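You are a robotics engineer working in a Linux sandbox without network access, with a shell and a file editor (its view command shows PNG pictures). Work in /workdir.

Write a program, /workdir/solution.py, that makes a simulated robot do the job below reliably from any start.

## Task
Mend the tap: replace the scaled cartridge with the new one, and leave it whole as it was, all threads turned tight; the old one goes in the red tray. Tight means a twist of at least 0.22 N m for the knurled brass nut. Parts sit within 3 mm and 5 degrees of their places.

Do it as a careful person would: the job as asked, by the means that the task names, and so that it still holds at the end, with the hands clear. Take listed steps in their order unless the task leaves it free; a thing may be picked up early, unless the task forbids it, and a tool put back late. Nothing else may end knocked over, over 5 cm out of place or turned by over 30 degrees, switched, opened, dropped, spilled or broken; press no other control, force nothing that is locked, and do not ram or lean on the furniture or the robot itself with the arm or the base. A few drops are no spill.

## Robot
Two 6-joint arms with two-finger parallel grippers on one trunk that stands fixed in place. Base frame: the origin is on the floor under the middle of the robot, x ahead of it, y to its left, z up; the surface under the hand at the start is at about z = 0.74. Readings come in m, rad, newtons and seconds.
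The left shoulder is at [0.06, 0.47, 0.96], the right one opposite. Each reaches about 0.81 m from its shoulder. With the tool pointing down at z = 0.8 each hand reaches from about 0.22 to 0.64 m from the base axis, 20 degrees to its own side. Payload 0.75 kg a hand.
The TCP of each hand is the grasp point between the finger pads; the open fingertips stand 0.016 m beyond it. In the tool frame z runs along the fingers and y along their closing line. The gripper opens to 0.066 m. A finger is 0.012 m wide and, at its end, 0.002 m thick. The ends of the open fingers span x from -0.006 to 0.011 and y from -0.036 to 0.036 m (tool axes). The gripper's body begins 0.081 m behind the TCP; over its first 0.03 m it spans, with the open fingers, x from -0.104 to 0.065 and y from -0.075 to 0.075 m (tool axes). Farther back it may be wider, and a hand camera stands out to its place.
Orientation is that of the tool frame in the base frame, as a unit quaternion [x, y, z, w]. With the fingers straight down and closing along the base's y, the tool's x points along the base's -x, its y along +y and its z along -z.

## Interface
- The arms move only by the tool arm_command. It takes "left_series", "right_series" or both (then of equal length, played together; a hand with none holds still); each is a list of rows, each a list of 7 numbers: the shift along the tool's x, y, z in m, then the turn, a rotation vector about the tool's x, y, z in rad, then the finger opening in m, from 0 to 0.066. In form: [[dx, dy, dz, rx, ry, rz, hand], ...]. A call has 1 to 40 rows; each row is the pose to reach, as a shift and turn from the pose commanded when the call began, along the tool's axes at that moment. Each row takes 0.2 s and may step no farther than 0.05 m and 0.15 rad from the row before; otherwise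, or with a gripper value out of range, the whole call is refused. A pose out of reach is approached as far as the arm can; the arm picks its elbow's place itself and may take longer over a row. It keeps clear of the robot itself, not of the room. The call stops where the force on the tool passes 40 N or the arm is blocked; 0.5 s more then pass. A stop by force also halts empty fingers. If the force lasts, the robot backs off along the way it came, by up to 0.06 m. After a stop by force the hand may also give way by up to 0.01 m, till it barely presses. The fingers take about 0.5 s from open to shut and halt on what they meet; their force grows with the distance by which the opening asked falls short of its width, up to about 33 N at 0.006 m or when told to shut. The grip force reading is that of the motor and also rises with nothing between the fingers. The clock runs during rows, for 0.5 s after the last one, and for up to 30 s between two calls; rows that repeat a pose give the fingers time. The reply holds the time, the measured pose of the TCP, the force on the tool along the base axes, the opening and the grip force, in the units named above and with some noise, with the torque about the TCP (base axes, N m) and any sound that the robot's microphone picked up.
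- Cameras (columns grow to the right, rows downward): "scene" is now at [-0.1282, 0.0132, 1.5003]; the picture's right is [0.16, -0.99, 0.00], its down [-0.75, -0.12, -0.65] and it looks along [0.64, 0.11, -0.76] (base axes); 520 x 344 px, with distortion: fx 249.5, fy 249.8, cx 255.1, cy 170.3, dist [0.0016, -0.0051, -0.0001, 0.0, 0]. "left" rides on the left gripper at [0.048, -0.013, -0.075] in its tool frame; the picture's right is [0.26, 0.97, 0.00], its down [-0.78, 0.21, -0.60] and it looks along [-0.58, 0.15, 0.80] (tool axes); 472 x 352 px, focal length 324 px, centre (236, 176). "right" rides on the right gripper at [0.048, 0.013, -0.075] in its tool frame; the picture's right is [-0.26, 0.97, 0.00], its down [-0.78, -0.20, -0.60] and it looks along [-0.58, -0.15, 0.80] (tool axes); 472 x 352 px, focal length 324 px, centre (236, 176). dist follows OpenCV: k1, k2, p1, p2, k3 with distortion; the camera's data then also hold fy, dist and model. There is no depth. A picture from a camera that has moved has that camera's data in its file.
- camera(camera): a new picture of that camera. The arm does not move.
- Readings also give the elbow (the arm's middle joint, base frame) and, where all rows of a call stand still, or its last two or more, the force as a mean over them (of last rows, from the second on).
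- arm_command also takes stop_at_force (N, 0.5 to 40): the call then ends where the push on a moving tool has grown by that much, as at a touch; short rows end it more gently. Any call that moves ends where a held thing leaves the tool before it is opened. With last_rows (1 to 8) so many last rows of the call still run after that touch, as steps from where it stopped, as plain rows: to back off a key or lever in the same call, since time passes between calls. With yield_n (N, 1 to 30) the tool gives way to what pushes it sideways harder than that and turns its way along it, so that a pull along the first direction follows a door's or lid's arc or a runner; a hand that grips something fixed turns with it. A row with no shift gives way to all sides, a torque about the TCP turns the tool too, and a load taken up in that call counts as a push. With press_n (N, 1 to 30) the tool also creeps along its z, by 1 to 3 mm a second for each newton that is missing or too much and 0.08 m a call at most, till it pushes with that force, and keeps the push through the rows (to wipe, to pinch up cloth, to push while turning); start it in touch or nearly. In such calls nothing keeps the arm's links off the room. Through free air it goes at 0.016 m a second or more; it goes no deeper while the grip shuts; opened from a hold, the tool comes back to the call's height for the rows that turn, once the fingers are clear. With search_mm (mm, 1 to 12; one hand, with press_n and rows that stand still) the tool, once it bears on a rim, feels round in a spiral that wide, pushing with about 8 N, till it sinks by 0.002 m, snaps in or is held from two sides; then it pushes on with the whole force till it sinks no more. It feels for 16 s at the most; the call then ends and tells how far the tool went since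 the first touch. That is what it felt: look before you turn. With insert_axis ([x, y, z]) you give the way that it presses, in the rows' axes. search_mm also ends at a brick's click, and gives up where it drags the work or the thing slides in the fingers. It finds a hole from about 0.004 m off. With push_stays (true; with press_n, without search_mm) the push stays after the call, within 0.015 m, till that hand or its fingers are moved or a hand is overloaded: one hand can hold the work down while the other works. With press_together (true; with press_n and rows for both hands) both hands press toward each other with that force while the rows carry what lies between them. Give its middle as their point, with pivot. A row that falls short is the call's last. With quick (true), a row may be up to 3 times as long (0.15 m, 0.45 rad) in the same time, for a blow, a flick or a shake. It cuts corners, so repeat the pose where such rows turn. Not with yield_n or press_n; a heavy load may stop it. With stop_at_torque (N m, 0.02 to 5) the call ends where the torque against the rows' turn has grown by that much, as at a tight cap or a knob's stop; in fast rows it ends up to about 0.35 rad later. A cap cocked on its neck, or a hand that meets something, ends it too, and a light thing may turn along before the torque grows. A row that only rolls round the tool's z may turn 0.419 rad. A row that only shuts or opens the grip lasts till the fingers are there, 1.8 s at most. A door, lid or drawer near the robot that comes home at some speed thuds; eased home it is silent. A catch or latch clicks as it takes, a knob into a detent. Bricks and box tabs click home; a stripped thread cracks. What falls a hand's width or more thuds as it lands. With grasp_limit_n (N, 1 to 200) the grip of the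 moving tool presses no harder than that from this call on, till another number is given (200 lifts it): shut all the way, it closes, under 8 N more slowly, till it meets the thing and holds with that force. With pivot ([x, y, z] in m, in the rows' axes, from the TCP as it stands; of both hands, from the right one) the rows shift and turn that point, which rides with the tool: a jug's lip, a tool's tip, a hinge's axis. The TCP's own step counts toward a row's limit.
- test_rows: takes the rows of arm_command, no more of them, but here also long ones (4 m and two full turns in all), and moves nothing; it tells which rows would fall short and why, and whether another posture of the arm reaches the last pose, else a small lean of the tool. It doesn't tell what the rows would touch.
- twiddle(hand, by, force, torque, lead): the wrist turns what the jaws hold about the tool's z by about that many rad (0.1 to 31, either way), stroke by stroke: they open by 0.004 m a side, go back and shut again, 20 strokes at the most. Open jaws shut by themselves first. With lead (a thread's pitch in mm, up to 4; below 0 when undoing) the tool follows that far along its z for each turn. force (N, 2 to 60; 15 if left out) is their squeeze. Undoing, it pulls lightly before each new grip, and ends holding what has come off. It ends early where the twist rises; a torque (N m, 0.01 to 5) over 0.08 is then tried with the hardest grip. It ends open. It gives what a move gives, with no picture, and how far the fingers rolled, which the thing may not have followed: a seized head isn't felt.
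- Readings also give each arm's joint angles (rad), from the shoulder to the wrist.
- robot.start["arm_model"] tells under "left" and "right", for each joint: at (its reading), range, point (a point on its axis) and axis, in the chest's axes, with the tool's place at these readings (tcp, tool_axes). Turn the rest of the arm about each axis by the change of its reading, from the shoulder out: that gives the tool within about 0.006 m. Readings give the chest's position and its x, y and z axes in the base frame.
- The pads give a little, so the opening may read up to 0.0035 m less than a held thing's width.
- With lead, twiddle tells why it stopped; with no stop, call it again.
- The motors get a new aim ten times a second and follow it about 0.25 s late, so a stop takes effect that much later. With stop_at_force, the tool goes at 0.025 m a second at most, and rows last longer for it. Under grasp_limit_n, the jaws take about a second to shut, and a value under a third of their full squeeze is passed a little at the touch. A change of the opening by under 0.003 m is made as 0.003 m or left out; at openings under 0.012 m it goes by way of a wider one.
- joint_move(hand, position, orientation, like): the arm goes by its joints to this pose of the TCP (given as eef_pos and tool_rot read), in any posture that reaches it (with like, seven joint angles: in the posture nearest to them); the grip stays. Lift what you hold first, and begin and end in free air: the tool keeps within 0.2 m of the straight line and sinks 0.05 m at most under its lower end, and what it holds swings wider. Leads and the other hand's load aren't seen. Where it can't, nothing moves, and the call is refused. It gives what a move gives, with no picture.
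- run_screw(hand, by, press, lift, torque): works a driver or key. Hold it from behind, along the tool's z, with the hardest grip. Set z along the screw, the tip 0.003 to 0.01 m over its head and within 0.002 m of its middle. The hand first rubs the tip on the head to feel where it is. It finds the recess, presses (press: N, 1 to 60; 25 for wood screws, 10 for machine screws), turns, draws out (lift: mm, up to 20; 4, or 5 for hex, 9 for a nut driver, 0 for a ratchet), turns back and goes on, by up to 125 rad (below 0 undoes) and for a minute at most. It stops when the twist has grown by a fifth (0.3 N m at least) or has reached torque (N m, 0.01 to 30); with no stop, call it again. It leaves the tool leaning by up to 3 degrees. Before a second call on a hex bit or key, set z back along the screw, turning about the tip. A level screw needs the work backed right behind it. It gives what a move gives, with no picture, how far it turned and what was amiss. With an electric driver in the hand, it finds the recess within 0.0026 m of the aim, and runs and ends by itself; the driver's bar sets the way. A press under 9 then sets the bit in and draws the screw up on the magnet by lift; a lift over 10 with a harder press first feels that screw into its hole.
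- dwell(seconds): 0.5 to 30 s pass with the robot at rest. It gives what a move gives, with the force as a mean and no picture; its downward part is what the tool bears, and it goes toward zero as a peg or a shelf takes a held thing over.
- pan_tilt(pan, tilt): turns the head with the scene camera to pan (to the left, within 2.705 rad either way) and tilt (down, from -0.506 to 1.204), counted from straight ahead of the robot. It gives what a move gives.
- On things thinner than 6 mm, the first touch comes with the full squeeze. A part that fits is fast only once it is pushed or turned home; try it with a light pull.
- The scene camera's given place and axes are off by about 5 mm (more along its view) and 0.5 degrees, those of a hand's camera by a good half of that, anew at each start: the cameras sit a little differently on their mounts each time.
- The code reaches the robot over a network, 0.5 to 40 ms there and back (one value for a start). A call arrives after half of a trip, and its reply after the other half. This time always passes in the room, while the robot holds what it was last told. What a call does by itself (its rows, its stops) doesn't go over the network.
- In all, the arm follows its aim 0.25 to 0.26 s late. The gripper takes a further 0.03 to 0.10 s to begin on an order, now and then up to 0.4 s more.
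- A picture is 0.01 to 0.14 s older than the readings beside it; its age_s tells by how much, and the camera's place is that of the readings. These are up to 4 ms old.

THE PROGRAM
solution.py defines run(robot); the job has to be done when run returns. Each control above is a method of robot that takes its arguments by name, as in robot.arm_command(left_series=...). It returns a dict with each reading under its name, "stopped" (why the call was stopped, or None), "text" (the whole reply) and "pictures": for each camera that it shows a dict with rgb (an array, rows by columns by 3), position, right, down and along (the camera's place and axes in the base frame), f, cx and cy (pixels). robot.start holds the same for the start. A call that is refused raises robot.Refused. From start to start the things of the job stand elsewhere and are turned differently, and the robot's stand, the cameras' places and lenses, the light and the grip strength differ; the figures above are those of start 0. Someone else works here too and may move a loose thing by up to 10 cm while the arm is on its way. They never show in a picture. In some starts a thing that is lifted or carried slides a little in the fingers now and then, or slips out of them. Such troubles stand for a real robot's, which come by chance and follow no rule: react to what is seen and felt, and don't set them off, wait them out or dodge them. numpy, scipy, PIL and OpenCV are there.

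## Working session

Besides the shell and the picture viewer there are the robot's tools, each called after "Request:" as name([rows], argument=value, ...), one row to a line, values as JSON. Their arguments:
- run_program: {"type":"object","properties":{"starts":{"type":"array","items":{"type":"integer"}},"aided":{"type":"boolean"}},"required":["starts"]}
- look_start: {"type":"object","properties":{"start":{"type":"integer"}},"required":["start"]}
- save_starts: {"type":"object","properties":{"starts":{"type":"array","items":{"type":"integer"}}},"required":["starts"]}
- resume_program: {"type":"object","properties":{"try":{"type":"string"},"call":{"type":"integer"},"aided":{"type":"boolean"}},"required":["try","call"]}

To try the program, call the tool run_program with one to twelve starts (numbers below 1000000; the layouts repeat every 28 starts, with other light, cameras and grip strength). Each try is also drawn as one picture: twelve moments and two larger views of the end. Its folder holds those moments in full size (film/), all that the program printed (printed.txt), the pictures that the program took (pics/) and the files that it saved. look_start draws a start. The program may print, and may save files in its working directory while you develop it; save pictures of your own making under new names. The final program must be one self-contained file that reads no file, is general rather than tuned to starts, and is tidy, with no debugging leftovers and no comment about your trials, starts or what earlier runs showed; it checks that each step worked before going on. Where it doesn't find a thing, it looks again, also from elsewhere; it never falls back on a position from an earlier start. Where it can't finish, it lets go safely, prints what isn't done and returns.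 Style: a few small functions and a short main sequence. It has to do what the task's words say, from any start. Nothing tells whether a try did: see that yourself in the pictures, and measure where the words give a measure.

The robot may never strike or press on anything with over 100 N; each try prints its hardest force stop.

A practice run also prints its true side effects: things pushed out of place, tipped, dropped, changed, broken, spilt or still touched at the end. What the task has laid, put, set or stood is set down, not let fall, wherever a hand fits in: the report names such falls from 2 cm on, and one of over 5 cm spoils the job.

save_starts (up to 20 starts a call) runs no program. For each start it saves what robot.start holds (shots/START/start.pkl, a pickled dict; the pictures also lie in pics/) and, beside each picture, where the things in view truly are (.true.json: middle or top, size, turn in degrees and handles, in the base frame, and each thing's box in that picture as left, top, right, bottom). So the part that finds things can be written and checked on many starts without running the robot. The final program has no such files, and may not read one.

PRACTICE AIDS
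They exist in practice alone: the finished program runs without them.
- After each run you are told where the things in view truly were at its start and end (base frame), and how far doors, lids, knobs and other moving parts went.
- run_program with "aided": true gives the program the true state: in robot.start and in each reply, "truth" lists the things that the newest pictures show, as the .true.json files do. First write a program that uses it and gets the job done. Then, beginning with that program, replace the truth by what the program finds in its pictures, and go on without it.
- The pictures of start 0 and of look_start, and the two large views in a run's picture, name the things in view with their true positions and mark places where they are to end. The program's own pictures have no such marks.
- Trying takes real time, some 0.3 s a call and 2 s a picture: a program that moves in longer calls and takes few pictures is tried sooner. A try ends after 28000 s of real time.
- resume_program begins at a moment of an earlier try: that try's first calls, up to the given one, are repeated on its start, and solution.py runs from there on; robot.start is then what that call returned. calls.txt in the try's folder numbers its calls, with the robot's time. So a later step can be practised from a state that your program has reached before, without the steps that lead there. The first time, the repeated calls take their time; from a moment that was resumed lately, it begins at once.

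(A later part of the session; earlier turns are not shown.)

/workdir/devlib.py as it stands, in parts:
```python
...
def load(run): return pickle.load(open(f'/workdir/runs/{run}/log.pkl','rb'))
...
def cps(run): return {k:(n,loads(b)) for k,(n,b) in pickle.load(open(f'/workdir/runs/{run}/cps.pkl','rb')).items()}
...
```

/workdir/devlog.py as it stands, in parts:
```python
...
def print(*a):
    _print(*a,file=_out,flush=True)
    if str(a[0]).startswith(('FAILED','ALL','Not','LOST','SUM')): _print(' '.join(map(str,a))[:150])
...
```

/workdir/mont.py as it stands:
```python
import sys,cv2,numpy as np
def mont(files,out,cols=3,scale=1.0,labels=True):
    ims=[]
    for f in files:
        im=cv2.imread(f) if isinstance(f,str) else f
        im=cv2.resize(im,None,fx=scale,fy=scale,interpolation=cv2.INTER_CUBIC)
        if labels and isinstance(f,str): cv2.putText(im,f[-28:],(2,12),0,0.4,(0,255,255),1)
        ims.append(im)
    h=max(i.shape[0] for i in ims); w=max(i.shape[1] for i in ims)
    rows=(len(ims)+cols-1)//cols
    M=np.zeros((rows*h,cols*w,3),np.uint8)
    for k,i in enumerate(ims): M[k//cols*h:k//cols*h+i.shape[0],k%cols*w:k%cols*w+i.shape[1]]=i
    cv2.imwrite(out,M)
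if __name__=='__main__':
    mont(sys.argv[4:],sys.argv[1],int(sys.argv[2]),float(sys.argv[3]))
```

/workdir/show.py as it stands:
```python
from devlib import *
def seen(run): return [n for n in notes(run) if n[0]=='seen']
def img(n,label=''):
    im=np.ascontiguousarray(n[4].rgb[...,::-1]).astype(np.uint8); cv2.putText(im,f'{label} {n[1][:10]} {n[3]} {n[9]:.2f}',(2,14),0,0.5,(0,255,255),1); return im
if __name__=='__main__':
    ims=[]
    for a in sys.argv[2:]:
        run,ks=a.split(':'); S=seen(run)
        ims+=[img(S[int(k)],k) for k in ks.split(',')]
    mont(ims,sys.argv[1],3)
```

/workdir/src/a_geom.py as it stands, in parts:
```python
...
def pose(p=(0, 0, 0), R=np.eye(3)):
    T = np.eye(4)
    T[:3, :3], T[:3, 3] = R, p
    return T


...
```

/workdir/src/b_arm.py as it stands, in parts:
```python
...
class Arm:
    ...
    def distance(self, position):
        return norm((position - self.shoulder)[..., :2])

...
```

View /workdir/v/a.png

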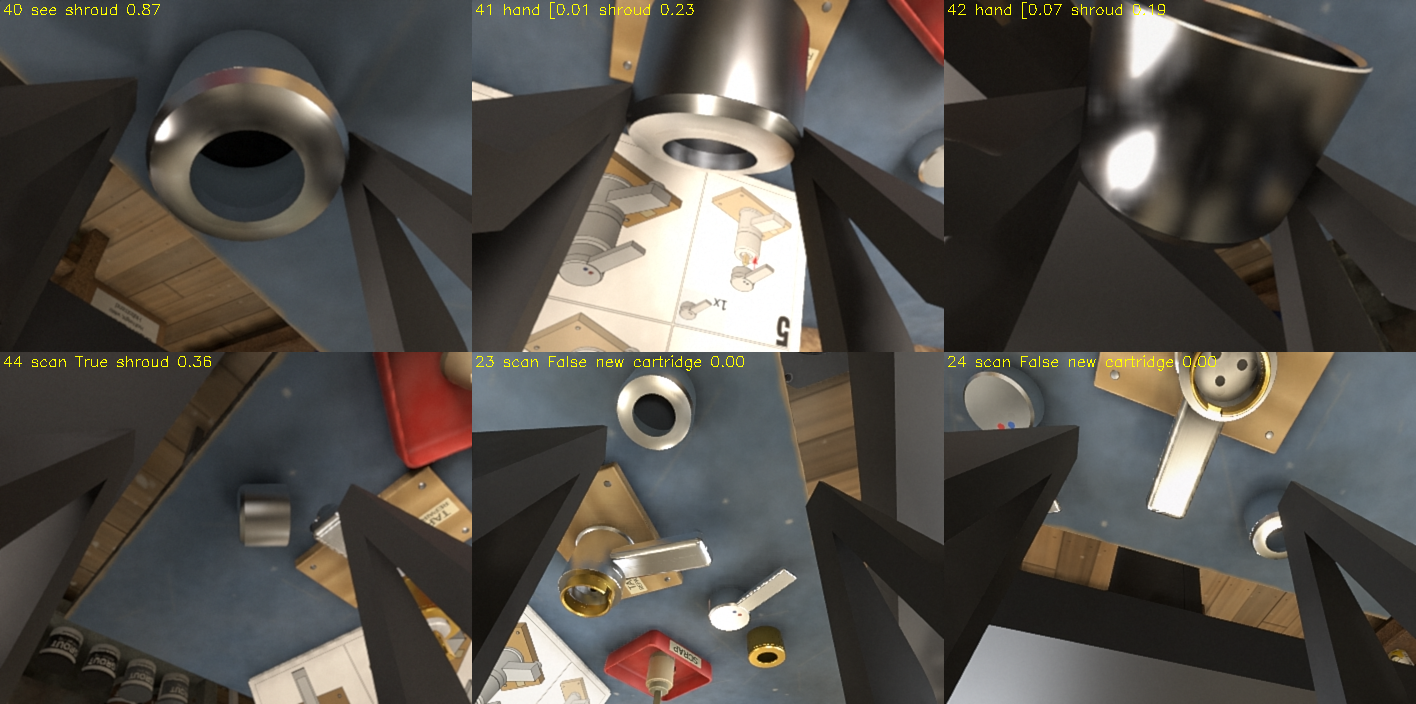

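```bash
cd /workdir && sed -n 147,162p runs/026_start25/log.txt | cut -c1-200; echo; grep -B8 "LOST t349" runs/026_start12/log.txt | cut -c1-200;  grep -A3 "LOST t349" runs/026_start12/log.txt | cut -c1-200; echo; grep -A7 "shut t680" runs/026_start16/log.txt | cut -c1-200; python3 - <<'EOF'
import os; os.chdir('/workdir')
from show import *
S2=seen('026_start25')
L=[l for l in load('026_start25') if l[0]=='camera' and l[1]['camera']=='scene']
sc=lambda r: cv2.resize(np.ascontiguousarray(r[2]['pictures']['scene']['rgb'][60:236,140:376,::-1]),None,fx=2,fy=2,interpolation=cv2.INTER_CUBIC)
mont([img(S2[20],20),img(S2[21],21),sc(L[-1])],'v/a.png',3)
for l in L[-8:]: print(l[2]['t'],[(t['name'],t.get('centre')) for t in l[2]['truth'] if 'cartr' in t['name']])
EOF
```

```text
   SEEN see new cartridge 0.84 p[-117.9  -19.    -1.7] yaw-79.0 tilt[0. 0.] moved[ 0.4  0.5 -1.4] TRUTHERR[-0.1  0.4 -1.7] 3 truetilt 0 call 230
  slide 0 trim[-0.   0.1] t314.7 p[-117.8  -19.3   64.1] tilt[-0.1 -0. ] yaw11.2 F[-3.2  3.7  2. ] M[ 0.03 -0.05 -0.04] w26.9 ff0.2 err[ 0.  -0.2 -1.1] [-0.   0.1  0.2]
shut t316.0 p[-117.8  -19.2   63.9] tilt[-0.2 -0. ] yaw11.1 F[-4.1  5.9  2.9] M[-0.08 -0.13  0.01] w8.0 ff32.7
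  slide 4 trim[ 0.5 -0.8] t316.9 p[-118.8  -17.6   64.3] tilt[-0.4  0.4] yaw11.1 F[ -1.4   2.2 -12.6] M[-0.3  -0.13 -0.02] w8.0 ff32.9 err[-1.   1.5  0.5] [ 0.4  0.3 -0. ]
  slide 8 trim[ 1.  -1.6] t317.9 p[-118.7  -17.5   65.3] tilt[-0.6  0.6] yaw11.0 F[  0.8  -0.1 -14.5] M[ 0.14  0.13 -0.01] w8.0 ff32.8 err[-0.9  1.7  1.4] [ 0.6  0.4 -0.1]
  slide 12 trim[ 1.4 -2.5] t318.8 p[-118.7  -17.5   65.3] tilt[-0.6  0.6] yaw11.2 F[ -1.9   4.3 -16. ] M[-0.08  0.14  0.01] w8.0 ff32.6 err[-0.9  1.7  1.4] [0.6 0.4 0.1]
  slide 16 trim[ 1.8 -3.3] t319.7 p[-118.6  -17.6   65.4] tilt[-0.6  0.6] yaw11.2 F[  1.2  -4.1 -16.8] M[0.18 0.1  0.02] w8.0 ff32.8 err[-0.8  1.6  1.5] [0.6 0.4 0.1]
  slide 20 trim[ 2.3 -4.1] t320.6 p[-118.7  -17.5   65.4] tilt[-0.6  0.6] yaw11.2 F[  1.7  -3.1 -19.8] M[-0.23 -0.09 -0.08] w8.0 ff33.6 err[-0.9  1.7  1.5] [0.6 0.4 0.1]
  slide 24 trim[ 2.7 -5.2] t321.5 p[-118.6  -17.    65.9] tilt[-0.4  0.9] yaw10.7 F[  2.9  -2.4 -23. ] M[-0.36  0.02 -0.05] w8.0 ff33.1 err[-0.8  2.1  2.1] [ 1.   0.2 -0.4]
  slide 28 trim[ 2.9 -4.7] t322.5 p[-118.1  -20.1   77.2] tilt[-0.3 -0.3] yaw11.3 F[  4.   -6.8 -17.5] M[-0.2   0.02 -0.13] w8.0 ff33.6 err[-0.3 -0.9 13.4] [-0.3  0.1  0.2]
  slide 32 trim[ 3.3 -4.5] t323.4 p[-118.6  -19.6   77.3] tilt[-0.3 -0.2] yaw11.4 F[  1.1  -6.3 -20.7] M[-0.35 -0.12 -0.08] w8.0 ff33.6 err[-0.8 -0.4 13.5] [-0.1  0.2  0.3]
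  slide 36 trim[ 3.9 -4.8] t324.3 p[-119.2  -18.5   77.4] tilt[-0.5  0.2] yaw10.9 F[  1.9  -6.8 -22. ] M[-0.35 -0.01 -0.07] w8.0 ff33.2 err[-1.4  0.7 13.5] [ 0.3  0.4 -0.2]
  slide 40 trim[ 4.7 -5.3] t325.2 p[-119.4  -18.3   77.6] tilt[-0.5  0.4] yaw11.0 F[  3.7  -9.7 -22.2] M[-0.32  0.04  0.02] w8.0 ff32.4 err[-1.6  0.9 13.7] [ 0.4  0.3 -0.1]
  slide 44 trim[ 2.2 -2.9] t326.1 p[-112.7  -24.   107.3] tilt[ 1.3 -1.9] yaw11.0 F[-0.9  0.9 -6.4] M[-0.26 -0.06 -0.01] w8.0 ff33.0 err[ 5.1 -4.8 43.5] [-1.9 -1.5 -0.1]
LOST t328.7 p[-116.7  -18.8  166.2] tilt[-0.  -0.4] yaw11.4 F[-0.8  1.7 -0.7] M[-0.24 -0.15 -0.04] w0.0 ff25.8 heard: thud stopped in row 8 (left hand): the held thing left the tool; the commanded pos
CP lost244 244

  slide 0 trim[-1.3 -0.4] t339.6 p[ 87.  -33.   69.2] tilt[5.6 0.8] yaw4.9 F[3.6 2.2 3.9] M[-0.2   0.18  0.03] w27.0 ff0.0 err[ 0.6 -0.7  1.3] [ 0.3  0.1 -0.3]
   SEEN see new cartridge 0.85 p[ 87.8 -32.4  -1. ] yaw97.3 tilt[-0.1  0. ] moved[ 0.7 -0.2 -1.5] TRUTHERR[ 0.1  0.1 -1. ] -2 truetilt 0 call 245
  slide 0 trim[ 0.1 -0.2] t341.1 p[ 87.  -32.1  65.8] tilt[5.7 0.7] yaw7.5 F[-2.  -0.9  3.7] M[-0.03  0.27 -0.06] w27.0 ff0.1 err[-0.1  0.3 -0.7] [-0.1 -0.   0.2]
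shut t342.5 p[ 86.9 -32.1  65.3] tilt[5.7 0.6] yaw7.6 F[-8.5 -4.2  2.4] M[ 0.18 -0.17 -0.04] w8.0 ff33.1
  slide 4 trim[ 0.1 -0.1] t343.4 p[ 86.8 -32.   68.5] tilt[5.3 0.2] yaw7.8 F[-1.1 -0.4 -6.3] M[ 0.17 -0.12 -0.02] w8.0 ff32.9 err[-0.1  0.1  3.3] [-0.4  0.3  0.2]
  slide 8 trim[-0.7 -0.4] t344.4 p[ 88.4 -31.4  73.6] tilt[6.1 0.9] yaw7.5 F[15.2  6.7 -3.8] M[-0.1   0.06  0.04] w8.0 ff32.9 err[1.5 0.7 8.3] [ 0.4 -0.4 -0.1]
  slide 12 trim[0.2 0.5] t345.3 p[ 85.2 -33.9  75.4] tilt[5.1 0.5] yaw7.5 F[ 6.7  3.5 -4.6] M[ 0.18 -0.15  0.  ] w8.0 ff33.0 err[-1.7 -1.8 10.2] [-0.1  0.6 -0.1]
  slide 16 trim[-0.2 -0. ] t346.2 p[ 87.7 -31.1  81.7] tilt[6.  0.6] yaw7.4 F[ 6.9  2.5 -4.8] M[-0.04  0.26 -0.04] w8.0 ff33.2 err[ 0.8  1.  16.4] [ 0.  -0.3 -0.2]
LOST t349.2 p[ 86.5 -31.2 157.4] tilt[5.8 0.5] yaw7.6 F[ 0.1 -0.1 -0.2] M[0.02 0.14 0.01] w0.0 ff25.8 stopped in row 10 (right hand): the held thing left the tool; the commanded pose is now the measur
LOST t349.2 p[ 86.5 -31.2 157.4] tilt[5.8 0.5] yaw7.6 F[ 0.1 -0.1 -0.2] M[0.02 0.14 0.01] w0.0 ff25.8 stopped in row 10 (right hand): the held thing left the tool; the commanded pose is now the measur
CP lost252 252
STEP put_on new cartridge
   SEEN scan True new cartridge 0.82 p[ 76.3 -26.9   1. ] yaw95.4 tilt[-0.2 -0.2] moved[-11.2   4.5 -90.1] TRUTHERR[-1.5 -0.4  1. ] -3 truetilt 0 call 261

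shut t680.3 p[-142.9  -49.6   28.5] tilt[-0.  -0.3] yaw-140.4 F[  5.  -12.3  -0.5] M[ 0.11 -0.02 -0.01] w51.0 ff33.2
  slide 4 trim[ 0.2 -0.2] t681.2 p[-143.2  -49.2   30.2] tilt[-0.2  0. ] yaw-140.5 F[-0.8  2.2 -7.7] M[-0.28 -0.21 -0.02] w51.0 ff33.1 err[-0.3  0.5  1.7] [ 0.4  0.1 -0.1]
  slide 8 trim[-0.   0.5] t682.2 p[-142.5  -51.1   35.7] tilt[ 0.  -0.5] yaw-140.2 F[  8.4 -17.6  -5.1] M[ 0.28  0.13 -0.02] w51.0 ff32.8 err[ 0.4 -1.5  7.2] [-0.2 -0.1  0.2]
  slide 12 trim[-0.2  0.9] t683.1 p[-142.4  -50.3   39.8] tilt[ 0.1 -0.6] yaw-140.2 F[  7.8 -16.3  -6.6] M[-0.31 -0.14 -0.01] w51.0 ff33.3 err[ 0.4 -0.7 11.3] [-0.3 -0.2  0.2]
  slide 16 trim[-0.5  0.9] t684.1 p[-142.2  -49.7   43.3] tilt[ 0.1 -0.6] yaw-140.2 F[  6.2 -16.4  -6.3] M[-0.27 -0.15 -0.02] w51.0 ff33.0 err[ 0.6 -0.  14.8] [-0.2 -0.1  0.2]
   SEEN hand [0.01, 0.06, 0.23] shroud 0.23 p[ 16.4 -13.8 165.7] yaw-21.9 tilt[-25.8   6.3] moved[24.2 -4.8 17.1] TRUTHERR[31.4 -4.8 30.2] -23 truetilt 40 call 459
  slide 70 trim[2.2 2.2] t697.1 p[ -3.7  -4.6 175.7] tilt[ 0.4 -0.7] yaw-0.6 F[-15.1  13.7   3.1] M[-0.26 -0.09  0.06] w51.2 ff33.3 err[-4.5 -4.4 76.1] [-1.  -0.3 -0.7]
  slide 62 trim[4. 4.] t698.0 p[ -2.8  -3.7 173. ] tilt[ 0.1 -0.4] yaw-0.1 F[-13.6  11.8   4.9] M[-0.16  0.05 -0.01] w51.2 ff32.5 err[-3.6 -3.5 73.4] [-0.7  0.  -0.2]Traceback (most recent call last):
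  File "<stdin>", line 7, in <module>
KeyError: 't'
```

View /workdir/v/a.png

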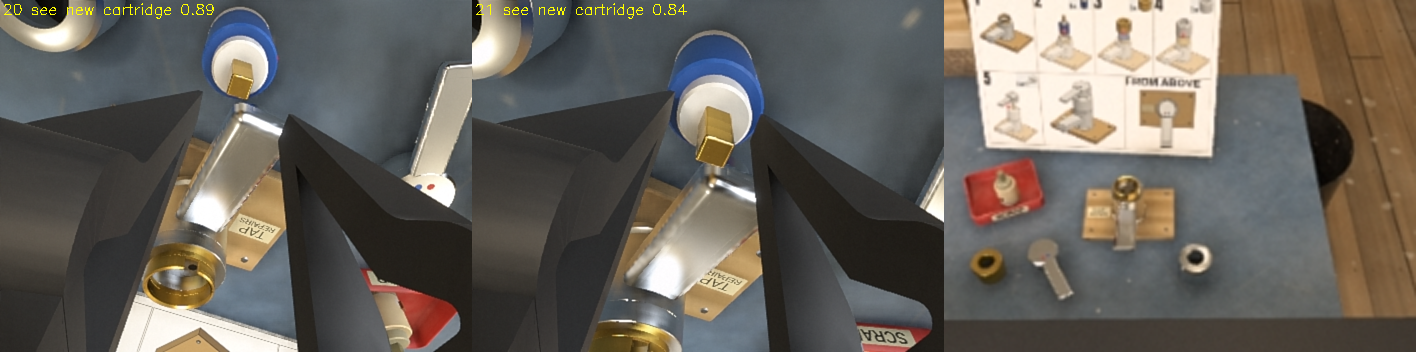

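```bash
cd /workdir && python3 - <<'EOF'
from devlib import *
c=cps('026_start13'); b=c['lost226'][1]; a=b.arm
print(a.side,'q',a.q,'aim',a.aim, a.distance(b.parts[3].pose[:3,3]))
L=[l for l in load('026_start13') if l[0]!='note']
for k in (221,222,223,224,225,226): print(k,L[k][0],L[k][2].get('right_joint angles'),L[k][2].get('right_eef_pos'),L[k][2].get('right_elbow'))
EOF
grep -B12 -m1 "^LOST" runs/026_start13/log.txt | cut -c1-330
```

```text
right q [ 0.9171  0.0001  2.4324  1.2577  0.066  -1.4092] aim [ 0.9158  0.1097  2.4671  2.6429  0.1642 -2.8001] 0.4139697366146009
221 camera None None None
222 arm_command [0.956, 0.291, 0.0, 1.67, -0.087, 1.229, -0.045] [0.3103, -0.1434, 0.9171] [0.1419, -0.3532, 1.2298]
223 dwell [0.956, 0.291, 0.0, 1.67, -0.087, 1.229, -0.045] [0.3103, -0.1434, 0.9171] [0.1419, -0.3532, 1.2298]
224 camera None None None
225 arm_command [0.916, 0.002, 0.0, 2.431, 1.257, 0.066, -1.41] [0.2823, -0.159, 0.8783] [0.097, -0.4219, 1.26]
226 camera None None None
  slide 76 trim[4.1 4. ] t281.8 p[  2.5   2.3 147.7] tilt[-0.3 -0.2] yaw-1.5 F[3.6 2.4 1.7] M[-0.12  0.2  -0.03] w7.9 ff33.0 err[ 1.4  2.  26.1] [-0.5  0.2  0.1] stopped in row 4 (right hand): the arm was blocked; the commanded pose is now the measured one
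   SEEN hand [0.53, 0.52, 0.53] old cartridge 0.53 p[-108.7  -70.9  113.1] yaw53.4 tilt[-0.6 -1.9] moved[-0.8 -0.7  3.4] TRUTHERR[ 0.4  1.9 -0.9] 0 truetilt 2 call 209
  slide 13 trim[-0.8 -0.7] t292.9 p[-105.4  -69.6   77.6] tilt[-0.7 -1.4] yaw55.9 F[1.4 3.5 3.9] M[-0.3  0.1  0. ] w7.9 ff33.4 err[ 1.7  1.4 14.5] [ 0.  -0.2  0. ]
  slide 10 trim[-1.2 -0.6] t293.9 p[-106.4  -71.2   74.9] tilt[-0.8 -1.3] yaw55.9 F[2.5 2.4 3.8] M[-0.32  0.13  0.  ] w7.9 ff32.9 err[ 0.7 -0.2 11.7] [ 0.1 -0.1  0.1]
  slide 7 trim[-1.7 -0.7] t294.8 p[-106.1  -70.7   72. ] tilt[-0.7 -1.3] yaw55.9 F[2.4 2.8 3.4] M[-0.26  0.16  0.04] w7.9 ff33.3 err[1.  0.3 8.8] [ 0.1 -0.2  0.1]
  slide 4 trim[-1.6 -1.2] t295.7 p[-107.3  -70.    68.5] tilt[-0.7 -1.3] yaw55.9 F[2.1 2.4 4.3] M[-0.25  0.16  0.02] w7.9 ff33.1 err[-0.2  1.   5.3] [ 0.1 -0.1  0. ]
  slide 1 trim[-1.5 -1.7] t296.6 p[-107.2  -70.1   65.6] tilt[-0.8 -1.3] yaw55.8 F[2.2 2.7 3.9] M[-0.24  0.19 -0.01] w7.9 ff33.3 err[-0.1  0.9  2.4] [ 0.1 -0.1  0. ]
  slide -2 trim[-1.4 -1.2] t297.5 p[-107.3  -72.    61.9] tilt[-1.3 -1.6] yaw55.8 F[-2.  -1.3  3.7] M[ 0.07 -0.16  0.  ] w7.9 ff33.2 err[-0.2 -1.  -1.3] [-0.2  0.4  0. ]
  slide -5 trim[-1.7 -1.4] t298.5 p[-106.5  -70.7   61.7] tilt[-1.  -1.3] yaw55.8 F[ 2.5  1.5 11.4] M[-0.34  0.34 -0.08] w7.9 ff32.9 err[ 0.6  0.3 -1.5] [ 0.1  0.1 -0. ]
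   SEEN see old cartridge 0.74 p[-107.5  -72.1   -1. ] yaw56.2 tilt[-0.  -0.1] moved[-0.  -0.5  0.5] TRUTHERR[-0.4  0.7 -1. ] 0 truetilt 0 call 221
STEP discard old cartridge
   SEEN see old cartridge 0.32 p[-111.7  -74.3    3.6] yaw55.8 tilt[-0.  -0.1] moved[-4.2 -2.2  4.6] TRUTHERR[-4.5 -1.5  3.6] -0 truetilt 0 call 226
LOST t309.3 p[-121.5  -97.8  137.9] tilt[21.1 30.5] yaw55.8 F[ 1.6 -0.2  0.9] M[0.05 0.14 0.15] w27.0 ff0.1 right hand out of reach, approached as far as the arm can: row 11 (row 11: the arm can't take that pose from this posture; short by 0.009 m and 0.0 rad)
```

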